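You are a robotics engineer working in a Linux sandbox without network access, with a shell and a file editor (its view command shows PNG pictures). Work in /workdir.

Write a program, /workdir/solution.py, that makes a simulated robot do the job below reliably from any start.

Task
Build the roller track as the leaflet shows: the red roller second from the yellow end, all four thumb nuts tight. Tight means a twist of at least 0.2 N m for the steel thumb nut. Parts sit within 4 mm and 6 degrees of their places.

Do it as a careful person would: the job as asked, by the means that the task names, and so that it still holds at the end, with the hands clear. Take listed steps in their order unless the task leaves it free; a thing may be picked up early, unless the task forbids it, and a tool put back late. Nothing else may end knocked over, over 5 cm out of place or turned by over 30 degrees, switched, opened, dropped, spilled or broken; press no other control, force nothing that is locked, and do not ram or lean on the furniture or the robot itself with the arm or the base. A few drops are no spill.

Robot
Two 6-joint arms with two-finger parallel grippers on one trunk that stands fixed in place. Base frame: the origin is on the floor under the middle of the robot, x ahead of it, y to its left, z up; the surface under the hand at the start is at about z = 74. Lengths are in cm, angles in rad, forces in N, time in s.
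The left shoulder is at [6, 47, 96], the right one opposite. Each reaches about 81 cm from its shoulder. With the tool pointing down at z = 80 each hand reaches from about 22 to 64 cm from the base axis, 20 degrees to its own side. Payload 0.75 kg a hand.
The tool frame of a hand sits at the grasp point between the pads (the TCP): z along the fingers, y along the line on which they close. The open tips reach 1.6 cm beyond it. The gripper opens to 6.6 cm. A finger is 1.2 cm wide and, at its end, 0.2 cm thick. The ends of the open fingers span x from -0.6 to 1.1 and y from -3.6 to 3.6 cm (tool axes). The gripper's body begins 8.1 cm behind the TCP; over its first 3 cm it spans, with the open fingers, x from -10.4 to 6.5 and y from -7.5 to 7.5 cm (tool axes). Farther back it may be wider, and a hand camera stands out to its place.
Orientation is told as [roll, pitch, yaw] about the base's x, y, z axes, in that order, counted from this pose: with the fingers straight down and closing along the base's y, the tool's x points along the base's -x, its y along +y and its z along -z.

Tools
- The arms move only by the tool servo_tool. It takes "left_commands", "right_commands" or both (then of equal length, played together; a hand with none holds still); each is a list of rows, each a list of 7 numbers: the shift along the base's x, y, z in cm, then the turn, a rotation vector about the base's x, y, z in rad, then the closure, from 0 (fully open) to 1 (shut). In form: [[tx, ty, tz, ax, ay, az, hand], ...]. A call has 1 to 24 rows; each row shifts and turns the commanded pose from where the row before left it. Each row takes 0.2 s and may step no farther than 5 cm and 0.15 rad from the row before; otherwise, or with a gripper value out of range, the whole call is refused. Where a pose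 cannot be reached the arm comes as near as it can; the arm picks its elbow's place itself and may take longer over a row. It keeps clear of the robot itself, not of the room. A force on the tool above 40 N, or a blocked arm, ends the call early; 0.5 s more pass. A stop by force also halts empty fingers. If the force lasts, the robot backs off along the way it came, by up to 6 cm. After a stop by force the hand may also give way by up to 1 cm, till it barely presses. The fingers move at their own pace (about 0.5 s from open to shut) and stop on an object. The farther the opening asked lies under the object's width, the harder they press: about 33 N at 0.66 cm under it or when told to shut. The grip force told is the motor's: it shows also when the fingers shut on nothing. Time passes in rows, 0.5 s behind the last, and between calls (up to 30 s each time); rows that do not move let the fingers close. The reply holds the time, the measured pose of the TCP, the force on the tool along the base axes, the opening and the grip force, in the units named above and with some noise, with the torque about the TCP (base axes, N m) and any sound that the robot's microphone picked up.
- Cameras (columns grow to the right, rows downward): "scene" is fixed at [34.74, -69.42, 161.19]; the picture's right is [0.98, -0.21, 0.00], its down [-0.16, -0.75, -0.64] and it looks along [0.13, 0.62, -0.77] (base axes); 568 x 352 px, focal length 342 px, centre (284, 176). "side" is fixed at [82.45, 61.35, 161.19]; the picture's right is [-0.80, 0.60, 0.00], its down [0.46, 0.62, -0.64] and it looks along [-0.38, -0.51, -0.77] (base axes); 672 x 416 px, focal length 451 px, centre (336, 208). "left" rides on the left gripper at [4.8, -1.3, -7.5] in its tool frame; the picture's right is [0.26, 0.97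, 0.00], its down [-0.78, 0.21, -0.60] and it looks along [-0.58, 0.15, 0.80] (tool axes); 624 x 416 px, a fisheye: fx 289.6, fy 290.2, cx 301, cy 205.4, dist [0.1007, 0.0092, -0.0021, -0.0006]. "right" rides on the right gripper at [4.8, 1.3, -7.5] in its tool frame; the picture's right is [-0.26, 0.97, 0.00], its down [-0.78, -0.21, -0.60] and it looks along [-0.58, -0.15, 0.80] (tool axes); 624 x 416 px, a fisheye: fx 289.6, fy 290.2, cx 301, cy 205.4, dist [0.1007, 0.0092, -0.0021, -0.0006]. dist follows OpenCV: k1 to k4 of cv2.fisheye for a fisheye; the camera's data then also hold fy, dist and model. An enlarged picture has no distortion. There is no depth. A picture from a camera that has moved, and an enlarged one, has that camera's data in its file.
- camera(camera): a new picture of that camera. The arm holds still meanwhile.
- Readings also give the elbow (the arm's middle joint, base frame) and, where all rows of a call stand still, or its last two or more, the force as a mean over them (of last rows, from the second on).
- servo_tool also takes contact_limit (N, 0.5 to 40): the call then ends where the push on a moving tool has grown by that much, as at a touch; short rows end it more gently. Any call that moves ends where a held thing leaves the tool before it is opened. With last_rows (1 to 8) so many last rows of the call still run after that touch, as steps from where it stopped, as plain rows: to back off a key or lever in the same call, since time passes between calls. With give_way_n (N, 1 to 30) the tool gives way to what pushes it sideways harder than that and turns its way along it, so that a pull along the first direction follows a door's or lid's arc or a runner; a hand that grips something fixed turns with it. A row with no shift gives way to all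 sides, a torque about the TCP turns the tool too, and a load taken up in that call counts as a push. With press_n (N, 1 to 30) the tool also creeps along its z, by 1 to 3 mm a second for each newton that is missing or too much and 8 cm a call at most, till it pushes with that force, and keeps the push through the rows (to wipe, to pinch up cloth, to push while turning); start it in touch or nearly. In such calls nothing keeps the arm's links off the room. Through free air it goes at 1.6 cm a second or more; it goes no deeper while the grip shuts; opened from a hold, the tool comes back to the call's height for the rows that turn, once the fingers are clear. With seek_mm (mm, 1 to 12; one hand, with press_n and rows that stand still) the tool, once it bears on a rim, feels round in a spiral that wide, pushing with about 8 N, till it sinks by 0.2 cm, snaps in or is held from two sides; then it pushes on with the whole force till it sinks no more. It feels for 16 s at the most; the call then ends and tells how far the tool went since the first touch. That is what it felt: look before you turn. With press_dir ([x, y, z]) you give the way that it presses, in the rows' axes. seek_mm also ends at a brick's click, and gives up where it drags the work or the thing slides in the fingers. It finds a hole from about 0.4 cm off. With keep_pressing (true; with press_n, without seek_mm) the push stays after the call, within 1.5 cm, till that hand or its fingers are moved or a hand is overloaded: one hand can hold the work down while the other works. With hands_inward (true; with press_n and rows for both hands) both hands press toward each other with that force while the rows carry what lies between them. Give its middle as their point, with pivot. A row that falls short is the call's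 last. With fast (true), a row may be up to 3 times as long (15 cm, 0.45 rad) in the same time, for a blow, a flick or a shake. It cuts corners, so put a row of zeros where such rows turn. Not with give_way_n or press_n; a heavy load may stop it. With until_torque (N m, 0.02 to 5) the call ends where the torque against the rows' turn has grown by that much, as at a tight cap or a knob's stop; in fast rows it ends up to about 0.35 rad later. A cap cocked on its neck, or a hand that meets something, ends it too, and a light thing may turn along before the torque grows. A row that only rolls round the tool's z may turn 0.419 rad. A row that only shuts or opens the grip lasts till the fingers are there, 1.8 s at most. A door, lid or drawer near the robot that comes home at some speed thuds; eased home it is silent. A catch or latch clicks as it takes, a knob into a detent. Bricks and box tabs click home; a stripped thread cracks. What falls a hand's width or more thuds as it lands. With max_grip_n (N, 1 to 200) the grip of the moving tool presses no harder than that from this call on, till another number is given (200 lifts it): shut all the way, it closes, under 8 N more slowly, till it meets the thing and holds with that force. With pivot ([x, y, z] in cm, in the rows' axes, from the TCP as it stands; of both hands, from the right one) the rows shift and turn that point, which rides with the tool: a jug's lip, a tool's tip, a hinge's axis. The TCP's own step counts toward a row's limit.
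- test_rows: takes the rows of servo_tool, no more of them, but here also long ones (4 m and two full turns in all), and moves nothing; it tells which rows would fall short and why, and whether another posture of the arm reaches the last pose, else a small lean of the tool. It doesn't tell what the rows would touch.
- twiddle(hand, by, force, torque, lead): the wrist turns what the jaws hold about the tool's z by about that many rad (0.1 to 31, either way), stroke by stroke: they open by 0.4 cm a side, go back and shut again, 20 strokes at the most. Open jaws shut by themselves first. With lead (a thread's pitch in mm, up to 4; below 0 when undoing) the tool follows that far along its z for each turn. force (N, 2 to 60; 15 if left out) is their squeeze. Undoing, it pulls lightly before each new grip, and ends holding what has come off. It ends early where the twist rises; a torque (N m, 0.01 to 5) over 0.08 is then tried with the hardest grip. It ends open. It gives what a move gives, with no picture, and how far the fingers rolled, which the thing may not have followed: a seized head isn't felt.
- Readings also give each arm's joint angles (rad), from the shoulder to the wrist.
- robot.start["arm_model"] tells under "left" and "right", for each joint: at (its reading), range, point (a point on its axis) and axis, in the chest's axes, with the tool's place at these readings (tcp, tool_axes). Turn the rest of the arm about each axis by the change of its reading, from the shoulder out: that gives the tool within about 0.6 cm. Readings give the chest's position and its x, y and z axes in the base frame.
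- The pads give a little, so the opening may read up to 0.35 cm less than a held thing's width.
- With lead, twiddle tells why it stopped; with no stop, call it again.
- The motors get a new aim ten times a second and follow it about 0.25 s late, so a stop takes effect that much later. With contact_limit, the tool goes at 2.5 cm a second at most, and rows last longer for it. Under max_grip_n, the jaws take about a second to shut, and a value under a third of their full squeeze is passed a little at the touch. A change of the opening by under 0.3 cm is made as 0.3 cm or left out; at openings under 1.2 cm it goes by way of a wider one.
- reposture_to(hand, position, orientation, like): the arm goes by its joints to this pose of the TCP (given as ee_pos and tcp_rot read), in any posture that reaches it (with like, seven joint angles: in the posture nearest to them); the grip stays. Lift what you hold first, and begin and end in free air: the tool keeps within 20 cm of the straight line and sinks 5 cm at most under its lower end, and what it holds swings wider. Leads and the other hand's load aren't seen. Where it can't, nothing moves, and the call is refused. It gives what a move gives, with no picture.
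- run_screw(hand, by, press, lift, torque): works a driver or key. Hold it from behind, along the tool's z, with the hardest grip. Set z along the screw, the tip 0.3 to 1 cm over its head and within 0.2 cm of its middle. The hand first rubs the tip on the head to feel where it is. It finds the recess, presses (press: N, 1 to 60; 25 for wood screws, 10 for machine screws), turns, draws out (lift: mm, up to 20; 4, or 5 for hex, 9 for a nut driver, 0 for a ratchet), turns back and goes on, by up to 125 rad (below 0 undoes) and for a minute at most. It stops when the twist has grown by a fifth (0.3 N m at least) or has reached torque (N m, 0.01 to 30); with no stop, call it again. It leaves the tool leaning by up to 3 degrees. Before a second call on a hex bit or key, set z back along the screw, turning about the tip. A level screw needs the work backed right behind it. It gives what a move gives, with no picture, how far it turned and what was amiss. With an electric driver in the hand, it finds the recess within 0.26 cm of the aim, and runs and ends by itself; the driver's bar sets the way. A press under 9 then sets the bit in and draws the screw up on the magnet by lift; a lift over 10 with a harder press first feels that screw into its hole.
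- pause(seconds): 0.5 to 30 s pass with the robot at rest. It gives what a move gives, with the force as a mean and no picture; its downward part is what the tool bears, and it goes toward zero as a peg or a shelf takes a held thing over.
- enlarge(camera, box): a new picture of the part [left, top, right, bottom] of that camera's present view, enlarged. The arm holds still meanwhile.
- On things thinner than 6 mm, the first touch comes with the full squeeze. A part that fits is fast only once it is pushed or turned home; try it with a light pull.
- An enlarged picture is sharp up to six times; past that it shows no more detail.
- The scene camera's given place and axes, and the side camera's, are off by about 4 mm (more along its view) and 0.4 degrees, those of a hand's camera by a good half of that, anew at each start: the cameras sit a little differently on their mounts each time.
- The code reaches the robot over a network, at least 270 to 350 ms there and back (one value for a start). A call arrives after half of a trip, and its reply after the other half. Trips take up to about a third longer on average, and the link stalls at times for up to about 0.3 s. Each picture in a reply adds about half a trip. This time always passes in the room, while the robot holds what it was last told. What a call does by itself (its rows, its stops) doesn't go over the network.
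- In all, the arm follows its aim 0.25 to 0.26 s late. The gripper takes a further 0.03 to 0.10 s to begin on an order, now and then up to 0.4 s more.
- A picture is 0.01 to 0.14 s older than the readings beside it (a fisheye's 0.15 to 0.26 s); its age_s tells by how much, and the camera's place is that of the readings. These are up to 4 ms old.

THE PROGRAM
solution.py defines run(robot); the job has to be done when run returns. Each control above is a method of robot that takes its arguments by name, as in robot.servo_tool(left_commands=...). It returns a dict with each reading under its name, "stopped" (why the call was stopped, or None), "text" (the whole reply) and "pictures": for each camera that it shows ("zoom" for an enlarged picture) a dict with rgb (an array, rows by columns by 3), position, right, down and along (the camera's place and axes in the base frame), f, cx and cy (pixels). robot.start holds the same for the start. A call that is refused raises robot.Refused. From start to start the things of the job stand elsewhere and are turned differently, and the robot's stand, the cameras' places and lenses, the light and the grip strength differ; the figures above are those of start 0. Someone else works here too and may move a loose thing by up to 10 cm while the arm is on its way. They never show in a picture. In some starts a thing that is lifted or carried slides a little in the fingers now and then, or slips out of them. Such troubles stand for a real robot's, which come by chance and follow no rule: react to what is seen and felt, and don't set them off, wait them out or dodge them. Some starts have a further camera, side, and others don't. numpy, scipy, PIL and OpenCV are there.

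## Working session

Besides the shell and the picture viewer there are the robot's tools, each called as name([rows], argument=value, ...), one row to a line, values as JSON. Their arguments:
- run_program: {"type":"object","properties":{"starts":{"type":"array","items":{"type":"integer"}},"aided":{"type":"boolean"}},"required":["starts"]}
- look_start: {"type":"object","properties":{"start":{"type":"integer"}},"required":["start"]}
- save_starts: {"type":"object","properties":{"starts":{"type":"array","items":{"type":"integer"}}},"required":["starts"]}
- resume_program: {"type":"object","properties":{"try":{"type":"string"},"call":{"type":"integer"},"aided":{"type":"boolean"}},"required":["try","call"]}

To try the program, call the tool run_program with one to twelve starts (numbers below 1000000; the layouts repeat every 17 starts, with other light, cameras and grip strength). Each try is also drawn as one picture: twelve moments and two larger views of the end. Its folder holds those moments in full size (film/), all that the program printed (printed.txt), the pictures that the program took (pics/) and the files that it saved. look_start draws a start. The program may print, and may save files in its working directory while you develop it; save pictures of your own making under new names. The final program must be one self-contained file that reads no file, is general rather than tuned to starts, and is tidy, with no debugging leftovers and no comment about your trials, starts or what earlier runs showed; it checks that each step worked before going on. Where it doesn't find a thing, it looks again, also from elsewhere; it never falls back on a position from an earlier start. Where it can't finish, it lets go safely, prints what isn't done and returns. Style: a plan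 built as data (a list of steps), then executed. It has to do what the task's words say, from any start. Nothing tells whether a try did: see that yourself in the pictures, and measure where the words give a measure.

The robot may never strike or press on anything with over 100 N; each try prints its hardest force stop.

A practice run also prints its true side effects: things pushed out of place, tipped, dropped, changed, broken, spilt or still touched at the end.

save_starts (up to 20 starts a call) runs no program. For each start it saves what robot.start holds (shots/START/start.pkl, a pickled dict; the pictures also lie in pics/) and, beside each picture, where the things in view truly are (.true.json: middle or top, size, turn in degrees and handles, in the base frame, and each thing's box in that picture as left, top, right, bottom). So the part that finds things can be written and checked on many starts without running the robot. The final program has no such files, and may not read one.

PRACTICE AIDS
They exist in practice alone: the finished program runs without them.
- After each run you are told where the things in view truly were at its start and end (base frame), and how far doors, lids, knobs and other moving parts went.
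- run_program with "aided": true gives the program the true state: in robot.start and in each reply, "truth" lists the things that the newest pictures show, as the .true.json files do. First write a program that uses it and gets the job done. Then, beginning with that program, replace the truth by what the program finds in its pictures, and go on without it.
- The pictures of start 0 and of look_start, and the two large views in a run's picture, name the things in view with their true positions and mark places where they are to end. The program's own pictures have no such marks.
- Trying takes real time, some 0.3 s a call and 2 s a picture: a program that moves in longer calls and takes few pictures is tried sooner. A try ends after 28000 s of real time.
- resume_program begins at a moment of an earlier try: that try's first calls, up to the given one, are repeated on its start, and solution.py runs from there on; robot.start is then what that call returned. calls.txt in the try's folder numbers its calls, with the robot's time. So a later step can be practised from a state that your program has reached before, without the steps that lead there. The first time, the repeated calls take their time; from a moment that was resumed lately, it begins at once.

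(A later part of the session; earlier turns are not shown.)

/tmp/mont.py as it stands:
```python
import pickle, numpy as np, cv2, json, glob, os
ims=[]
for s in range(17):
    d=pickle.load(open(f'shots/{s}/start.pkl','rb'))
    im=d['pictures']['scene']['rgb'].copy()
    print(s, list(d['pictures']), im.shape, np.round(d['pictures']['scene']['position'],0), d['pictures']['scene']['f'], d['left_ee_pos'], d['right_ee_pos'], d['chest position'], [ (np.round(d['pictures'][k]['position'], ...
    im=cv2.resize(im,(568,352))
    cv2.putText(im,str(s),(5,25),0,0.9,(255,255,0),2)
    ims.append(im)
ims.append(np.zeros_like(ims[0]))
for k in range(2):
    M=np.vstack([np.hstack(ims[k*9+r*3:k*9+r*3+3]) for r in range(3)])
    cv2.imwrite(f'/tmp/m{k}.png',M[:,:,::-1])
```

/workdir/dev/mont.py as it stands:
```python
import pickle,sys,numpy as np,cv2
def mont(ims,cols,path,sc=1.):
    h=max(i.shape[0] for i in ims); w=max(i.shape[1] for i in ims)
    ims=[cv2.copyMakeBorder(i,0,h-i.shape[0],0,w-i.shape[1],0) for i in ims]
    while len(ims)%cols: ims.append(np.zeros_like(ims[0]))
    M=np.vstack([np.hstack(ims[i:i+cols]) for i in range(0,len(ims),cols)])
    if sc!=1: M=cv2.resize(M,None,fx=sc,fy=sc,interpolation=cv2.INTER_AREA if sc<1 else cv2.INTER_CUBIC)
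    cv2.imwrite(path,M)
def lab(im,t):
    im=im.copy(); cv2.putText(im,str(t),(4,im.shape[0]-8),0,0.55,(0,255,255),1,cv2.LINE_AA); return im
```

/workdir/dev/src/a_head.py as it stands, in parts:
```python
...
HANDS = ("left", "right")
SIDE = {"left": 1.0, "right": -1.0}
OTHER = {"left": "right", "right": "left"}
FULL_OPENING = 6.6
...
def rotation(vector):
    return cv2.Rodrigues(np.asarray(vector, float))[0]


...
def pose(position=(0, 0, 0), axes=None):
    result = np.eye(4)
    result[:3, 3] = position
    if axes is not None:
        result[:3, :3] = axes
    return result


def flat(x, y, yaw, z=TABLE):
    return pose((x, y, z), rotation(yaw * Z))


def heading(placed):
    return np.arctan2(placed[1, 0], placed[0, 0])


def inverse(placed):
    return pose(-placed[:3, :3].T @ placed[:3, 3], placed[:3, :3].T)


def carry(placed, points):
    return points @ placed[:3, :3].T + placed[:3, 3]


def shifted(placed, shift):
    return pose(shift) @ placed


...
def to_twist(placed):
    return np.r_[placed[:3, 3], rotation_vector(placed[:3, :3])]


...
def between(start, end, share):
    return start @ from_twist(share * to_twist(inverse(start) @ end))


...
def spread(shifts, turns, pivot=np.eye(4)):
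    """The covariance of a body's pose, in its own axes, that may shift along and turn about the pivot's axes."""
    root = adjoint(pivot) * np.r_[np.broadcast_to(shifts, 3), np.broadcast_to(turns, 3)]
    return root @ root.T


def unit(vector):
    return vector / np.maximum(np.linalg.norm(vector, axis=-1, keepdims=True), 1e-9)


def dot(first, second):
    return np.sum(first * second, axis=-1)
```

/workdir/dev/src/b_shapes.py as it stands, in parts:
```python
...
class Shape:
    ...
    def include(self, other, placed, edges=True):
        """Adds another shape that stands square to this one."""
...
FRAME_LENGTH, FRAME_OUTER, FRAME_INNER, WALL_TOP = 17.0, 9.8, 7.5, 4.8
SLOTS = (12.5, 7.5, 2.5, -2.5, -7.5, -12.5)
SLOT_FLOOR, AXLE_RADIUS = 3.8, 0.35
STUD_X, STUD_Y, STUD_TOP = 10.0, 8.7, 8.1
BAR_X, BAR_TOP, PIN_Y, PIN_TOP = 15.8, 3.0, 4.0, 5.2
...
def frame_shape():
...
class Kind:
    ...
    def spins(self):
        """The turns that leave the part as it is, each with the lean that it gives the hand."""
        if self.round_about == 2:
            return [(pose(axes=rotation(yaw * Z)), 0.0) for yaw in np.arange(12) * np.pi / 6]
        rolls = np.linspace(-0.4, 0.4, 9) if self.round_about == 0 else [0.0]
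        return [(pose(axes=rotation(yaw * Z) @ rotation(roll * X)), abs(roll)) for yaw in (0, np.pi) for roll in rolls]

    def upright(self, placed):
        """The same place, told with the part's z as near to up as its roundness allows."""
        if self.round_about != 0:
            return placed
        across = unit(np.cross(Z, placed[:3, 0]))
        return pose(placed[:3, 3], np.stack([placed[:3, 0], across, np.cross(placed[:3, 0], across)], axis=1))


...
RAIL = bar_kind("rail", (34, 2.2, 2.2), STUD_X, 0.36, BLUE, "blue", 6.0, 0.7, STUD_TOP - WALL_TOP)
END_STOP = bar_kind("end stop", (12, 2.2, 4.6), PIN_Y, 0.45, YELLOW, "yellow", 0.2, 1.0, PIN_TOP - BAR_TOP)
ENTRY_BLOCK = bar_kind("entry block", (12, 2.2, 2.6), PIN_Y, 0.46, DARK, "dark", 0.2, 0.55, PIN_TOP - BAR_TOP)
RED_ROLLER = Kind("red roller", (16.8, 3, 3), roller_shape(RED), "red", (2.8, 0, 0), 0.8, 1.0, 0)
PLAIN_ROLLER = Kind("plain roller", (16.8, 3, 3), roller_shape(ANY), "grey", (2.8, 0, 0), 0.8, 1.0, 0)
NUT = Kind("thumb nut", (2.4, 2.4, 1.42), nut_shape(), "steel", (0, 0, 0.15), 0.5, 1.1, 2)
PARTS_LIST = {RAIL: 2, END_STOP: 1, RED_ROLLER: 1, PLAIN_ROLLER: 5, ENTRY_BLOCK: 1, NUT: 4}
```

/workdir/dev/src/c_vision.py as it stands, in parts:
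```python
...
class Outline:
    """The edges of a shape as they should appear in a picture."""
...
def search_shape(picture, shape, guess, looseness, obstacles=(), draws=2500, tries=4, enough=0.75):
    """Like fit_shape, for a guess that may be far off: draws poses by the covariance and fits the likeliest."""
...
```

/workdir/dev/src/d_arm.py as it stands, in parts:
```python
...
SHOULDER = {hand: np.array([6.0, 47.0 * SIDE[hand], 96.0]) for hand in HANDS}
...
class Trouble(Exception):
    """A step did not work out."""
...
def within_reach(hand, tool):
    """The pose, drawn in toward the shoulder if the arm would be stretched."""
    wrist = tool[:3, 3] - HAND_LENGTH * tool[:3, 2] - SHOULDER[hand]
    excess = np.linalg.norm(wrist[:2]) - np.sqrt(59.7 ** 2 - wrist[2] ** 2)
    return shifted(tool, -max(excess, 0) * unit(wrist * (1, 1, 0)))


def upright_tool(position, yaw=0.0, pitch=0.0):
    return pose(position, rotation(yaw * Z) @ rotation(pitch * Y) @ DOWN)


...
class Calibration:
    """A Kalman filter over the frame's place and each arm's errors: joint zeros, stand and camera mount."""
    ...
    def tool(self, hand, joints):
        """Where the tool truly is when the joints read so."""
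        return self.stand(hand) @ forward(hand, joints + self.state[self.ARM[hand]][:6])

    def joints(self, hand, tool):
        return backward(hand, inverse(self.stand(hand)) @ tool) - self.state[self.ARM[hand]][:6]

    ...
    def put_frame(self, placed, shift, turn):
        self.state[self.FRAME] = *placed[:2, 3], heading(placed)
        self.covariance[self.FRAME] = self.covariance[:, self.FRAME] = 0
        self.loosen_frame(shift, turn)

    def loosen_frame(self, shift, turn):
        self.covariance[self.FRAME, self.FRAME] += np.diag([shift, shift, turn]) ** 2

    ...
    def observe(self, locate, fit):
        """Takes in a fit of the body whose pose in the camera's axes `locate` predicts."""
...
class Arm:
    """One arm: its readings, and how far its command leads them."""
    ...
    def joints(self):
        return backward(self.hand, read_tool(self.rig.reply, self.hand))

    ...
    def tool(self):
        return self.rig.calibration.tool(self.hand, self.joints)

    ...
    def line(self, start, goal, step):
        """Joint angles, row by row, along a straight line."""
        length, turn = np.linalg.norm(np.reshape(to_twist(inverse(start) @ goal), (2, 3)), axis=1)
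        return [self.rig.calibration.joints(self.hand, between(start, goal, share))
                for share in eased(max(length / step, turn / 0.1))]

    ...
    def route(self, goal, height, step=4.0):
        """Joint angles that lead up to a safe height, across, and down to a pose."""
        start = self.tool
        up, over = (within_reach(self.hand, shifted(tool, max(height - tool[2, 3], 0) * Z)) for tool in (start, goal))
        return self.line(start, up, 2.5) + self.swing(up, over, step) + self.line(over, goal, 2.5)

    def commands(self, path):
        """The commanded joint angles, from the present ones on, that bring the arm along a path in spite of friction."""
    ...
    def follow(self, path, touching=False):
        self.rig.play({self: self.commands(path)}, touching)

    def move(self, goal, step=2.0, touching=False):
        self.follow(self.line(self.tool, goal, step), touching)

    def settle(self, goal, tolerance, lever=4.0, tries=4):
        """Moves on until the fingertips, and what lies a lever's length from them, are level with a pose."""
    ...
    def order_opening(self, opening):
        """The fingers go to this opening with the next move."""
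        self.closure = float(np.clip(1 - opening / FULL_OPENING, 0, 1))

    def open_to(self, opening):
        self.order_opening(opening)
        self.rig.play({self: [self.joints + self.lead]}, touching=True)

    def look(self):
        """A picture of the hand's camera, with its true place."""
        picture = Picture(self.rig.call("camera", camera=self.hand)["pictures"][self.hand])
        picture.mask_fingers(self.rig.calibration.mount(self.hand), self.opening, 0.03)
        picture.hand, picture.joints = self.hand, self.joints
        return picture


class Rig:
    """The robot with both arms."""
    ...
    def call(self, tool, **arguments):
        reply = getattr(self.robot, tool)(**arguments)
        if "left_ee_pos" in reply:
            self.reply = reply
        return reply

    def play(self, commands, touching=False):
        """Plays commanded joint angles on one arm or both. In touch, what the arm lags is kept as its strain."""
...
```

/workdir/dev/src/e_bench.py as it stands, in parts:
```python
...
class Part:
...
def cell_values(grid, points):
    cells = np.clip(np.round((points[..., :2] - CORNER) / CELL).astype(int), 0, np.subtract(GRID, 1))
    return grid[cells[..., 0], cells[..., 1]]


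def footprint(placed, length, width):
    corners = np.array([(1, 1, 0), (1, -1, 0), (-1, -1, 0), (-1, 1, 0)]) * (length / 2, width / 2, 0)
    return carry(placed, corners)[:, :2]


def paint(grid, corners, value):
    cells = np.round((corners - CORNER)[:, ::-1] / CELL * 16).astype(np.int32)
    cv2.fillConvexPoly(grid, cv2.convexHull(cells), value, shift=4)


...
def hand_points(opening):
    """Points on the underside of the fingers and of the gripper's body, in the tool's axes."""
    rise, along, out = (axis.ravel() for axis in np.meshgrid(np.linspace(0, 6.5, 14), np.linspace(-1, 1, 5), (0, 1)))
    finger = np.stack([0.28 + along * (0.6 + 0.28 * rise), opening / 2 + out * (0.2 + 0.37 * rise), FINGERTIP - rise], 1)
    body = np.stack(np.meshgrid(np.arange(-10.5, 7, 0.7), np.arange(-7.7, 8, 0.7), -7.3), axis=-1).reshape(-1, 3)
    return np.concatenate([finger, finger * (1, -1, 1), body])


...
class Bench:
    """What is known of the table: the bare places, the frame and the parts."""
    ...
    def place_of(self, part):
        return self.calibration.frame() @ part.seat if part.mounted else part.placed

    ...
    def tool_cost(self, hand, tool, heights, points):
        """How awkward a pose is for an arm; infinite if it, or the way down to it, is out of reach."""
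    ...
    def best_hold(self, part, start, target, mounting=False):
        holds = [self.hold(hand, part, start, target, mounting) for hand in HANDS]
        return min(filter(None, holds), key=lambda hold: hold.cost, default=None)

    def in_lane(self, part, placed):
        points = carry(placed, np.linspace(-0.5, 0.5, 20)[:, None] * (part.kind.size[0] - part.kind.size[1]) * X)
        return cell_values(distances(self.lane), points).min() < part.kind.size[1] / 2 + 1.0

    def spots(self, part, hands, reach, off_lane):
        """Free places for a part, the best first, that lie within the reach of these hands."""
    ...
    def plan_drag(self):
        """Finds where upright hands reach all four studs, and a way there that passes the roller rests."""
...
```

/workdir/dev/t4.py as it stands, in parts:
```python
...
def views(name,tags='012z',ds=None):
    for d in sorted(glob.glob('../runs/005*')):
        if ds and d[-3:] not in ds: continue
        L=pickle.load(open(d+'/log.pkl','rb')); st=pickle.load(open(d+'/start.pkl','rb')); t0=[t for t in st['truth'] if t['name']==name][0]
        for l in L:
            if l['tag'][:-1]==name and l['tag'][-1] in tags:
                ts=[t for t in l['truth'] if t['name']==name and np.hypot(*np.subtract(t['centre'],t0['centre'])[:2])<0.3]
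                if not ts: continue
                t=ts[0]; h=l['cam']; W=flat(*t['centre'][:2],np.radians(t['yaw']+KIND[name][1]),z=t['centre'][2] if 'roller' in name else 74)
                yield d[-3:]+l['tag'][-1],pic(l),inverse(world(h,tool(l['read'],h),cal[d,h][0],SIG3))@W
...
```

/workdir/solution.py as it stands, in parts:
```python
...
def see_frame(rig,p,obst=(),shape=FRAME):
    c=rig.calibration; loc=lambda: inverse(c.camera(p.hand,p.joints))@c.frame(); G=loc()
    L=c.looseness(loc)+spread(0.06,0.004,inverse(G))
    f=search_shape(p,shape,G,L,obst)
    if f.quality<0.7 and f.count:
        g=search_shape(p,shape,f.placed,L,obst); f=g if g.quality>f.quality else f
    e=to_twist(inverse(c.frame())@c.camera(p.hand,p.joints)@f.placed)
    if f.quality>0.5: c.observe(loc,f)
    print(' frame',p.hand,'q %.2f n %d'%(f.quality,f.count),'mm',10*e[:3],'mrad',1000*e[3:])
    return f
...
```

```bash
cd /workdir/dev; cat > src/g_hands.py <<'E'


# ---------------------------------------------------------------- handling

EMPTY_HEIGHT, CARRY_HEIGHT = 86.5, 88.0


class Builder(Watcher):
    """The actions that the plan is made of. Each checks its own outcome and raises Trouble if it failed."""

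    def park(self, arm):
        rest = upright_tool((30, 44 * SIDE[arm.hand], 100))
        if np.linalg.norm((arm.tool - rest)[:3, 3]) > 3:
            arm.follow(arm.route(rest, EMPTY_HEIGHT, 4.8))

    def hover_rise(self, tool, least):
        """How high above a pose the wide open hand clears all things."""
        points = carry(tool, hand_points(FULL_OPENING + 1))
        return max(least, np.max(cell_values(self.bench.heights(), points) - points[:, 2]) + 1.0)

    def take(self, part, target, mounting=False):
        """Grips a part so that it can be left at the target; gives the arm and the tool's pose there."""
        hold = self.bench.best_hold(part, part.placed, target, mounting)
        if hold is None:
            raise Trouble(f"no hand can carry the {part.kind.name} there")
        arm, expected, width = self.rig.arms[hold.hand], part.placed, part.kind.size[1]
        self.park(self.rig.arms[OTHER[arm.hand]])
        arm.order_opening(FULL_OPENING)
        arm.follow(arm.route(within_reach(arm.hand, shifted(hold.take, self.hover_rise(hold.take, 4.5) * Z)), EMPTY_HEIGHT))
        if not self.see_part(arm.look(), part):
            self.find_again(arm, part)
            raise Trouble(f"the {part.kind.name} was not where it had been")
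        take = part.placed @ inverse(expected) @ hold.take
        arm.open_to(width + 1.3)
        above = shifted(take, (2 * part.kind.bite + 0.8) * Z)
        arm.move(above)
        arm.settle(above, 0.25, tries=2)
        arm.move(take)
        arm.settle(take, 0.16, tries=2)
        arm.open_to(0)
        part.held = inverse(arm.tool) @ part.placed
        part.held[1, 3] = 0
        if abs(arm.opening - width + 0.1) > 0.4 or not self.see_held(arm.look(), part):
            self.let_go(arm, part)
            raise Trouble(f"the grip on the {part.kind.name} failed")
        return arm, hold.leave

    def let_go(self, arm, part, gap=1.0):
        part.placed, part.held = part.kind.upright(arm.tool @ part.held), None
        arm.open_to(part.kind.size[1] + gap)
        arm.move(within_reach(arm.hand, shifted(arm.tool, 4.5 * Z)))

    def bring_over(self, arm, part, leave, rise):
        """Carries the held part to above its target, and measures there how it sits in the hand."""
        arm.follow(arm.route(within_reach(arm.hand, shifted(leave, rise * Z)), CARRY_HEIGHT, 3.0))
        picture = arm.look()
        if not self.see_held(picture, part):
            raise Trouble(f"the {part.kind.name} is not seen in the hand")
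        return picture

    @staticmethod
    def aim(part, target, leave):
        """The tool's pose, near the planned one, that puts the held part on its target."""
        now = leave @ part.held
        if part.kind.round_about is None:
            nearest = max((target @ spin for spin, _ in part.kind.spins()), key=lambda placed: dot(placed[:3, 0], now[:3, 0]))
            return nearest @ inverse(part.held)
        mine, wanted = now[:3, part.kind.round_about], target[:3, part.kind.round_about]
        turn = rotation(np.cross(mine, wanted) * np.sign(dot(mine, wanted)))
        return pose(target[:3, 3], turn @ now[:3, :3]) @ inverse(part.held)

    def transfer(self, part, target):
        """Takes a part from the table and lays it down elsewhere on it."""
        arm, leave = self.take(part, target)
        self.bring_over(arm, part, leave, 3.0)
        goal = self.aim(part, target, leave)
        arm.move(shifted(goal, 0.6 * Z))
        arm.move(shifted(goal, -0.1 * Z), 0.7, touching=True)
        if arm.tool[2, 3] > goal[2, 3] + 0.15:
            arm.move(shifted(goal, -0.1 * Z), 0.7, touching=True)
        self.let_go(arm, part)

    def wiggle(self, arm, goal, pivot, radius, turn):
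        """Circles round a pose that lies below the touch, and turns to and fro about a pivot."""
        path = []
        for share in np.linspace(0, 1, 21):
            angle, size = 3 * 2 * np.pi * share, min(1, 0.4 + share, 12 * (1 - share))
            offset = size * radius * np.array([np.cos(angle), np.sin(angle), 0])
            swung = pose(pivot + offset, rotation(size * turn * np.sin(angle / 1.5) * Z)) @ pose(-pivot) @ goal
            path.append(self.calibration.joints(arm.hand, swung))
        arm.follow(path, touching=True)

    def set_in(self, arm, part, leave):
        """Lowers the held part onto its pins or into its slots, and feels whether it has gone home."""
        kind = part.kind
        self.see_frame(self.bring_over(arm, part, leave, kind.entry + 2.0))
        seat = self.calibration.frame() @ part.seat
        goal = self.aim(part, seat, leave)
        above = shifted(goal, (kind.entry + 0.45) * Z)
        arm.move(above)
        arm.settle(above, 0.13, kind.size[0] / 3, 5)
        for depth in (kind.entry - 0.7, -0.2):
            pressed = shifted(goal, depth * Z)
            arm.move(pressed, 1.0, touching=True)
            for radius in (0.15, 0.25, 0.35, 0.35, None):
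                short = (arm.tool @ part.held)[2, 3] - seat[2, 3] - depth
                report("   insert", kind.name, depth, radius, round(short, 2), 10 * (arm.tool - goal)[:2, 3], arm.lead * 1000)
                if short < 0.42:
                    break
                if radius is None:
                    raise Trouble(f"the {kind.name} does not go in")
                self.wiggle(arm, pressed, goal[:3, 3], radius, radius / 10)
        self.let_go(arm, part, 0.7)

    def mount(self, part):
        arm, leave = self.take(part, self.calibration.frame() @ part.seat, mounting=True)
        self.set_in(arm, part, leave)
        arm.open_to(FULL_OPENING)
        picture = arm.look()
        self.calibration.loosen_frame(0.03, 0.002)
        part.mounted = True
        self.see_frame(picture)
        part.placed = self.calibration.frame() @ part.seat
        seen = self.see_part(picture, part)
        error = to_twist(inverse(self.calibration.frame() @ part.seat) @ part.placed)
        report("   seated", seen, error * (10, 10, 10, 57, 57, 57))
        if not seen or np.linalg.norm(error[:3]) > 0.35:
            part.mounted = False
            raise Trouble(f"the {part.kind.name} is not in its place")

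    def make_ready(self, part):
        """Lays a part where it is out of the frame's way, and where the hand that will mount it can take it."""
        bench = self.bench
        target = (bench.work_place if bench.lane.any() else self.calibration.frame()) @ part.seat
        for _ in range(4):
            direct = bench.best_hold(part, part.placed, target, mounting=True)
            if direct and direct.cost < 1.5 and not bench.in_lane(part, part.placed):
                return
            self.transfer(part, self.next_spot(part, target))
        raise Trouble(f"the {part.kind.name} cannot be brought within reach")

    def next_spot(self, part, target):
        bench = self.bench
        mounter = bench.best_hold(part, target, target, mounting=True)
        if mounter is None:
            raise Trouble(f"the place of the {part.kind.name} is out of reach")
        carriers = [hand for hand in HANDS if bench.hold(hand, part, part.placed, part.placed)]
        options = [((hand,), 57, True) for hand in carriers if bench.hold(hand, part, target, target, True)]
        options += [(HANDS, 58, True), (HANDS, 58, False), (HANDS, 66, False)]
        for limit in (1.0, 4.0):
            for hands, reach, off_lane in options:
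                for spot in bench.spots(part, hands, reach, off_lane):
                    first = bench.best_hold(part, part.placed, spot)
                    second = first and bench.best_hold(part, spot, target, mounting=True)
                    if second and second.cost < limit:
                        return spot
        raise Trouble(f"there is no free place for the {part.kind.name}")

    def draw_frame(self, way):
        """Grips the frame's near wall with both hands and slides it along a way."""
        frame, grips = self.calibration.frame(), {}
        heights, points = self.bench.heights(), hand_points(3.8)
        for hand, arm in self.rig.arms.items():
            end, near = np.sign(frame[1, 0]) * SIDE[hand], -np.sign(frame[0, 1])
            pinch = pose((STUD_X * end, 8.65 * near, WALL_TOP - 1.4), rotation(np.pi / 2 * (1 + end) * Z))
            options = [pinch @ pose(axes=rotation(tilt * Y) @ np.diag([1.0, -1.0, -1.0])) for tilt in np.arange(0, -0.7, -0.1)]
            grips[arm] = min(options, key=lambda grip: self.bench.tool_cost(hand, frame @ grip, heights, points)
                             + 3 * (1 + grip[2, 2]))
            arm.order_opening(3.8)
        self.rig.play({arm: arm.commands(arm.route(within_reach(arm.hand, shifted(frame @ grip, 7 * Z)), 90))
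                       for arm, grip in grips.items()})
        for rise in (3.9, 3.9, 0, 0):
            self.rig.play({arm: arm.commands(arm.line(arm.tool, shifted(frame @ grip, rise * Z), 2.0))
                           for arm, grip in grips.items()})
        for arm in grips:
            arm.open_to(0)
        try:
            if any(abs(arm.opening - 2.25) > 0.3 for arm in grips):
                raise Trouble("the grip on the frame failed")
            grips = {arm: inverse(frame) @ arm.tool for arm in grips}
            for place in way:
                start, count = frame, int(np.linalg.norm((place - frame)[:2, 3]) / 4) + 1
                for share in np.linspace(0, 1, count + 1)[1:]:
                    frame = between(start, place, share)
                    self.rig.play({arm: [joints + arm.lead for joints in [arm.joints] + arm.line(arm.tool, frame @ grip, 1.0)]
                                   for arm, grip in grips.items()}, touching=True)
                    if any(np.linalg.norm((arm.tool - frame @ grip)[:3, 3]) > 2 for arm, grip in grips.items()):
                        raise Trouble("the frame does not follow")
        finally:
            self.calibration.put_frame(frame, 0.4, 0.02)
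            self.rig.play({arm: arm.commands([arm.joints]) for arm in grips})
            for arm in grips:
                arm.open_to(4.2)
            self.rig.play({arm: arm.commands(arm.line(arm.tool, within_reach(arm.hand, shifted(arm.tool, 9 * Z)), 2.5))
                           for arm in grips})
E
cat > src/f_watch.py <<'E'


# ---------------------------------------------------------------- looking

class Watcher:
    """Keeps the calibration and the bench up to date from the pictures of the hand cameras."""

    def __init__(self, robot):
        self.rig = Rig(robot)
        self.calibration = self.rig.calibration
        self.bench = Bench(self.calibration)

    def camera(self, picture):
        return self.calibration.camera(picture.hand, picture.joints)

    def obstacles(self, picture, but):
        """The shapes that may hide something, with their poses in the camera's axes."""
        view, hand_view = inverse(self.camera(picture)), inverse(self.calibration.mount(picture.hand))
        return [(part.kind.shape, view @ self.bench.place_of(part) if part.held is None else hand_view @ part.held)
                for part in self.bench.parts if part is not but]

    def see_frame(self, picture):
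        """Fits the frame, with the bars that are on it, and corrects the calibration by it."""
        def locate():
            return inverse(self.camera(picture)) @ self.calibration.frame()

        shape = frame_shape()
        for part in self.bench.parts:
            if part.mounted and part.kind.round_about is None:
                shape.include(part.kind.shape, part.seat)
        obstacles, guess = self.obstacles(picture, None), locate()
        looseness = self.calibration.looseness(locate) + spread(0.06, 0.004, inverse(guess))
        fit = search_shape(picture, shape, guess, looseness, obstacles)
        if fit.count and fit.quality < 0.7:
            fit = max(fit, search_shape(picture, shape, fit.placed, looseness, obstacles), key=lambda each: each.quality)
        report("  frame", picture.hand, "q %.2f n %d" % (fit.quality, fit.count), to_twist(inverse(guess) @ fit.placed) * (10, 10, 10, 1e3, 1e3, 1e3))
        picture.fits.append((shape, fit.placed, obstacles))
        if fit.quality < 0.5 or fit.count < 60:
            return False
        self.calibration.observe(locate, fit)
        return True

    def see_part(self, picture, part, shift=0.5, turn=0.05):
        """Fits a part that lies about where it is thought to, and notes its place."""
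        kind, camera = part.kind, self.camera(picture)
        guess = inverse(camera) @ part.placed
        looseness = spread((shift, shift, 0.3 if kind.round_about == 0 else 0.12),
                           (0.008, 0.008, 0.001 if kind is NUT else turn))
        obstacles = self.obstacles(picture, part) + [(frame_shape(), inverse(camera) @ self.calibration.frame())]
        fit = search_shape(picture, kind.shape, guess, looseness, obstacles)
        report("  part", kind.name, "q %.2f n %d" % (fit.quality, fit.count), to_twist(inverse(guess) @ fit.placed) * (10, 10, 10, 1e3, 1e3, 1e3))
        picture.fits.append((kind.shape, fit.placed, obstacles))
        if fit.quality < 0.55 or fit.count < 30:
            return False
        part.placed = kind.upright(camera @ fit.placed)
        return True

    def see_held(self, picture, part):
        """Fits the part in the hand, and notes how it sits there."""
        kind, mount = part.kind, self.calibration.mount(picture.hand)
        looseness = spread((0.3, 0.1, 0.25), (0.01, 0.03 if kind is NUT else 0.06, 0.02), inverse(part.held))
        guess = inverse(mount) @ part.held
        fit = search_shape(picture, kind.shape, guess, looseness)
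        report("  held", kind.name, "q %.2f n %d" % (fit.quality, fit.count), to_twist(mount @ fit.placed @ inverse(part.held)) * (10, 10, 10, 1e3, 1e3, 1e3), (mount @ fit.placed)[:3, 3])
        picture.fits.append((kind.shape, fit.placed, ()))
        if fit.quality < 0.5 or fit.count < 15:
            return False
        part.held = mount @ fit.placed
        return True
E
sed -i 's/        picture.hand, picture.joints = self.hand, self.joints/        picture.hand, picture.joints, picture.fits = self.hand, self.joints, []/' src/d_arm.py
cat > x0.py <<'E'

import pickle, time, os, json
np.set_printoptions(precision=1,suppress=True,linewidth=200)
PICS=[]; STATE={}
def report(*a):
    with open('report.txt','a') as f: print('%4d %6.1f'%(STATE.get('calls',0),STATE['rig'].reply['time_s']) if 'rig' in STATE else '',*a,file=f)
_call=Rig.call
def call2(self,tool,**k):
    STATE['rig']=self; STATE['calls']=STATE.get('calls',0)+1
    r=_call(self,tool,**k); self.last=r
    if r.get('stopped'): report('STOPPED',r['stopped'])
    return r
Rig.call=call2
_look=Arm.look
def flush():
    if 'pic' in STATE:
        p,meta=STATE.pop('pic'); meta['fits']=[(Outline(p,s,T,o).pixels.astype(np.float32),T) for s,T,o in p.fits]
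        with open('looks.pkl','ab') as f: pickle.dump(meta,f)
def look2(self):
    flush(); p=_look(self); c=self.rig.calibration; shot=dict(self.rig.last['pictures'][self.hand]); b=STATE.get('builder')
    shot['rgb']=cv2.imencode('.png',shot['rgb'])[1]
    STATE['pic']=p,dict(call=STATE['calls'],hand=self.hand,shot=shot,joints=p.joints,camera=c.camera(self.hand,p.joints),mount=c.mount(self.hand),opening=self.opening,truth=self.rig.last.get('truth'),frame=c.frame(),parts=[(q.kind.name,b.bench.place_of(q),q.held,q.mounted) for q in b.bench.parts] if b else [])
    return p
Arm.look=look2
KINDS={k.name:k for k in PARTS_LIST}
def save_state(b,tag):
    flush()
    S=dict(cal=b.calibration.__dict__,arms={h:(a.lead,a.closure) for h,a in b.rig.arms.items()},bench={k:v for k,v in b.bench.__dict__.items() if k not in('parts','calibration')},parts=[{**p.__dict__,'kind':p.kind.name} for p in b.bench.parts],calls=STATE['calls'],reply={k:v for k,v in b.rig.reply.items() if k!='pictures'})
    pickle.dump(S,open(f'state_{STATE["calls"]:04d}.pkl','wb')); report('STATE',tag)
def load_state(robot,path):
    S=pickle.load(open(path,'rb')); b=Builder.__new__(Builder); c=Calibration.__new__(Calibration); c.__dict__=S['cal']
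    b.calibration=c; b.rig=Rig.__new__(Rig); b.rig.robot=robot; b.rig.reply=S['reply']; b.rig.calibration=c; b.rig.arms={h:Arm(b.rig,h) for h in HANDS}
    for h,a in b.rig.arms.items(): a.lead,a.closure=S['arms'][h]
    b.bench=Bench(c); b.bench.__dict__.update(S['bench']); b.bench.parts=[Part(**{**p,'kind':KINDS[p['kind']]}) for p in S['parts']]
    STATE.update(calls=S['calls'],builder=b,rig=b.rig); return b
E
cat > xa.py <<'E'
NAMES={'guide rail':RAIL,'end stop':END_STOP,'entry block':ENTRY_BLOCK,'brake roller':RED_ROLLER,'plain roller':PLAIN_ROLLER,'steel thumb nut':NUT}
def true_place(t): return flat(*t['centre'][:2],np.radians(t['yaw']+(0 if t['name'] in('guide rail','track frame') else 90)),t['centre'][2])
def truth_bench(b,T):
    t=[t for t in T if t['name']=='track frame'][0]
    b.calibration.put_frame(flat(*t['centre'][:2],np.radians(t['yaw'])),0.2,0.01)
    b.bench.parts=[Part(NAMES[t['name']],true_place(t)) for t in T if t['name'] in NAMES]
    edge=min(t['centre'][0] for t in T if t['name']=='guide rail')-3.5
    b.bench.bare[:]=(CELL_PLACES[...,0]>edge)&(np.abs(CELL_PLACES[...,1])<62)
    for p in b.bench.parts:
        if p.kind.round_about==0 and p.placed[2,3]>75.9: paint(b.bench.bare,footprint(p.placed,12,6.2),0)
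def assign(b):
    W=b.bench.work_place; q=rotation(np.pi/2*Z)
    seats={RED_ROLLER:[pose((7.5,0,SLOT_FLOOR+AXLE_RADIUS),q)],PLAIN_ROLLER:[pose((x,0,SLOT_FLOOR+AXLE_RADIUS),q) for x in SLOTS if x!=7.5],
      END_STOP:[pose((BAR_X,0,BAR_TOP+2.3),q)],ENTRY_BLOCK:[pose((-BAR_X,0,BAR_TOP+1.3),q)],RAIL:[pose((0,y,WALL_TOP+1.1)) for y in(-STUD_Y,STUD_Y)],
      NUT:[pose((x,y,WALL_TOP+2.2+.71)) for x in(-STUD_X,STUD_X) for y in(-STUD_Y,STUD_Y)]}
    for k,S in seats.items():
        for p,s in zip(sorted([p for p in b.bench.parts if p.kind is k],key=lambda p:p.placed[1,3]),sorted(S,key=lambda s:(W@s)[1,3])): p.seat=s
def find_again(self,arm,part):
    T=self.rig.call('camera',camera='scene')['truth']+self.rig.call('camera',camera=arm.hand)['truth']
    C=[true_place(t) for t in T if NAMES.get(t['name']) is part.kind]
    C=[c for c in C if all(np.linalg.norm((c-self.bench.place_of(o))[:2,3])>1.2 for o in self.bench.parts if o is not part and o.kind is part.kind)]
    part.placed=min(C,key=lambda c:np.linalg.norm((c-part.placed)[:2,3])); report('found again',part.placed[:3,3])
Watcher.find_again=find_again
def leaned(hand,T,reach=58.5):
    d=T[:3,3]-SHOULDER[hand]; d[2]=0; ax=np.cross(unit(d),Z)
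    for t in np.arange(0,0.9,0.03):
        T1=pose(T[:3,3],rotation(ax*t)@T[:3,:3])
        if np.linalg.norm(T1[:3,3]-20*T1[:3,2]-SHOULDER[hand])<reach: break
    return T1
def calibrate(b,views):
    A=b.rig.arms; cx,cy=b.calibration.frame()[:2,3]
    for h,a in A.items():
        s=SIDE[h]; b.park(A[OTHER[h]]); a.order_opening(6.6)
        for dx,dy,z,yaw in views:
            a.follow(a.route(leaned(h,upright_tool((cx+dx,cy+dy*s,z),yaw*s)),90)); b.see_frame(a.look())
def attempt(b,f,*a):
    report('DO',f.__name__,[x.kind.name for x in a if isinstance(x,Part)])
    for k in range(3):
        try: f(*a); break
        except Trouble as e:
            report('TROUBLE',e); print('TROUBLE',e)
            if any(p.held is not None for p in b.bench.parts) or k==2: flush(); raise
    save_state(b,f.__name__)
E
cat > x3.py <<'E'
def run(robot):
    b=Builder(robot); STATE['builder']=b; truth_bench(b,robot.start['truth']); t0=time.time()
    calibrate(b,[(-4,10,98,0),(-8,18,90,-1.57),(-6,8,90,1.3)])
    way=b.bench.plan_drag(); assign(b); report('way',[(w[:2,3],round(np.degrees(heading(w)))) for w in way])
    of=lambda k:[p for p in b.bench.parts if p.kind is k]
    try:
        for k in (RAIL,END_STOP,ENTRY_BLOCK,NUT,RED_ROLLER,PLAIN_ROLLER):
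            for p in sorted(of(k),key=lambda p:p.placed[0,3]): attempt(b,b.make_ready,p)
        attempt(b,b.draw_frame,way); b.bench.lane[:]=0
        calibrate(b,[(0,10,92,0),(0,18,88,-1.57)])
        for k in (RED_ROLLER,PLAIN_ROLLER,END_STOP,ENTRY_BLOCK,RAIL):
            for p in of(k): attempt(b,b.mount,p)
    except Trouble: pass
    flush(); print('end',time.time()-t0,time.process_time())
E
cat > /tmp/q.py <<'E'
import sys; sys.path.insert(0,'.')
from ld import *
exec(open('xa.py').read()); report=print
class R: pass
for d in sorted(glob.glob('../runs/005*')):
    r=R(); r.start=pickle.load(open(d+'/start.pkl','rb')); b=Builder(r); truth_bench(b,r.start['truth']); t0=time.time()
    way=b.bench.plan_drag(); assign(b); out=[]
    def transfer(p,T):
        h=b.bench.best_hold(p,p.placed,T); out.append('%s %s(%.0f,%.0f,%.0f) %.1f'%(p.kind.name[:5],h.hand[0],*T[:2,3],np.degrees(heading(T)),h.cost)); p.placed=T
    b.transfer=transfer
    try:
        for k in (RAIL,END_STOP,ENTRY_BLOCK,NUT,RED_ROLLER,PLAIN_ROLLER):
            for p in sorted([p for p in b.bench.parts if p.kind is k],key=lambda p:p.placed[0,3]): b.make_ready(p)
    except Trouble as e: print('TROUBLE',e)
    b.calibration.put_frame(way[-1],.1,.01); H=[b.bench.best_hold(p,p.placed,way[-1]@p.seat,True) for p in b.bench.parts]
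    print(d[-3:],len(b.bench.parts),[(w[:2,3],round(np.degrees(heading(w)))) for w in way],out,' '.join('%s%.1f'%(h.hand[0],h.cost) if h else 'X' for h in H),'%.1fs'%(time.time()-t0))
E
python /tmp/q.py
```

```text
101 14 [(array([39.,  0.]), -90)] ['rail l(46,46,0) 0.0', 'rail l(46,52,0) 0.1', 'end s l(32,0,90) 0.1', 'end s r(39,-21,0) 0.0', 'thumb r(32,0,0) 0.0', 'thumb l(32,21,0) 0.0', 'thumb r(32,0,0) 0.1', 'thumb l(38,21,0) 0.0'] l0.0 l0.0 r0.1 r0.1 l0.3 r0.1 l0.1 l0.0 r0.1 l0.1 r0.0 l0.0 l0.0 r0.0 1.8s
102 14 [(array([39.5,  0. ]), -90)] ['rail l(48,48,15) 0.0', 'rail l(48,54,15) 0.0', 'end s l(33,0,90) 0.0', 'end s r(42,-32,15) 0.0', 'thumb r(33,0,0) 0.0', 'thumb l(34,21,0) 0.0', 'thumb r(33,0,0) 0.0', 'thumb l(45,22,0) 0.0'] l0.0 l0.1 r0.1 r0.0 l0.3 r0.0 l0.0 l0.1 r0.0 l0.0 r0.0 l0.0 l0.0 r0.0 1.6s
103 14 [(array([42.,  0.]), -90)] ['rail l(51,42,15) 0.0', 'rail l(51,50,15) 0.0', 'end s l(36,0,90) 0.0', 'end s r(36,-26,75) 0.0', 'thumb r(36,0,0) 0.0', 'thumb l(39,21,0) 0.0', 'thumb r(36,0,0) 0.0', 'thumb l(45,21,0) 0.0'] l0.0 l0.0 r0.1 r0.0 l0.5 r0.0 l0.0 l0.4 r0.0 l0.1 l0.0 r0.2 l0.2 r0.0 1.6s
TROUBLE the place of the thumb nut is out of reach
104 14 [(array([38.5,  6. ]), -90)] ['rail l(50,51,0) 0.0', 'rail r(33,-30,90) 0.2', 'end s l(33,0,90) 0.1', 'end s r(39,-30,90) 0.1', 'thumb l(33,28,0) 4.0'] l0.0 l0.0 r0.4 r0.1 l0.1 r0.0 l0.0 r0.1 r0.1 l0.1 l1.1 r0.0 l0.0 X 1.2s
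105 14 [(array([36.5,  0. ]), 90)] ['rail l(44,40,165) 0.0', 'rail l(45,52,0) 0.0', 'entry l(30,0,75) 0.1', 'entry r(32,-30,135) 0.1', 'thumb r(32,0,0) 0.0', 'thumb l(28,21,0) 0.0', 'thumb r(32,0,0) 0.0', 'thumb l(30,27,0) 0.0'] l0.0 l0.1 r0.1 r0.1 l0.1 r0.1 l0.0 l0.0 l0.1 r0.1 l0.0 r0.0 l0.0 r0.0 1.6s
106 14 [(array([40.5,  0. ]), -90)] ['rail l(34,40,90) 0.2', 'rail l(56,52,0) 0.0', 'end s l(39,0,75) 0.1', 'end s r(46,-22,30) 0.0', 'thumb l(40,33,0) 0.0', 'thumb r(34,0,0) 0.0', 'thumb l(40,39,0) 0.0', 'thumb r(38,-30,0) 0.0'] l0.0 l0.0 r0.4 r0.2 l0.4 r0.0 l0.4 l0.0 r0.0 l0.0 l0.0 r0.0 l0.0 r0.0 1.7s
TROUBLE the place of the thumb nut is out of reach
107 14 [(array([41., -5.]), -90)] ['rail r(42,-42,75) 0.1', 'rail l(42,40,105) 0.1', 'end s l(34,0,90) 0.0', 'end s r(51,-48,150) 0.0'] l0.1 l0.1 r0.1 r0.1 l1.1 r0.0 r0.1 l0.1 r0.0 l0.1 X r0.0 r0.3 r0.0 1.2s
108 14 [(array([39., -1.]), -90)] ['rail r(44,-40,60) 0.1', 'rail l(58,38,15) 0.3', 'end s l(33,0,90) 0.1', 'end s r(42,-24,165) 0.0', 'thumb r(33,0,0) 0.0', 'thumb l(40,20,0) 0.0', 'thumb r(33,0,0) 0.0', 'thumb l(33,33,0) 0.0'] l0.0 l0.1 r0.1 r0.0 l0.4 r0.0 r0.1 l0.0 r0.1 l0.1 r0.0 l0.0 l0.0 r0.0 2.0s
109 14 [(array([36.5,  0. ]), -90)] ['rail l(45,50,0) 0.0', 'rail r(46,-34,120) 0.1', 'end s l(32,0,135) 0.1', 'end s r(30,-33,90) 0.1', 'thumb l(30,24,0) 0.4', 'thumb r(30,0,0) 0.0', 'thumb l(36,27,0) 0.0'] l0.0 l0.0 r0.1 r0.1 l0.2 r0.0 l0.0 r0.1 r0.1 l0.1 l0.0 r0.0 l0.0 r0.0 1.6s
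110 14 [(array([38.5,  1. ]), -90)] ['rail l(46,54,0) 0.0', 'rail l(46,58,0) 0.0', 'end s l(32,0,75) 0.0', 'end s r(32,-26,75) 0.0', 'thumb l(32,22,0) 4.9', 'thumb r(32,0,0) 0.0', 'thumb l(38,26,0) 0.0'] l0.0 l0.0 r0.1 r0.1 l0.2 r0.0 l0.0 l0.0 r0.0 l0.1 l0.0 l0.0 r0.0 r0.0 1.6s
111 14 [(array([39.,  0.]), -90)] ['rail l(46,48,0) 0.0', 'rail l(46,54,0) 0.0', 'end s l(32,0,90) 0.0', 'end s r(44,-34,75) 0.1', 'thumb r(32,0,0) 0.0', 'thumb l(32,21,0) 0.0', 'thumb r(32,0,0) 0.0', 'thumb l(38,21,0) 0.0'] l0.1 l0.1 r0.1 r0.0 l0.3 r0.0 l0.1 l0.0 r0.1 l0.1 l0.0 r0.0 l0.0 r0.0 1.7s
112 14 [(array([37.5, -2. ]), -90)] ['rail l(50,45,150) 0.0', 'rail l(57,48,150) 0.0', 'end s l(32,0,75) 0.1', 'end s r(33,-40,45) 0.0', 'thumb r(32,0,0) 0.0', 'thumb l(33,18,0) 0.0', 'thumb r(32,0,0) 0.0', 'thumb l(39,18,0) 0.0'] l0.0 l0.1 r0.1 r0.1 l0.4 r0.0 l0.0 l0.1 r0.0 l0.1 l0.0 r0.0 l0.0 r0.0 1.6s
```

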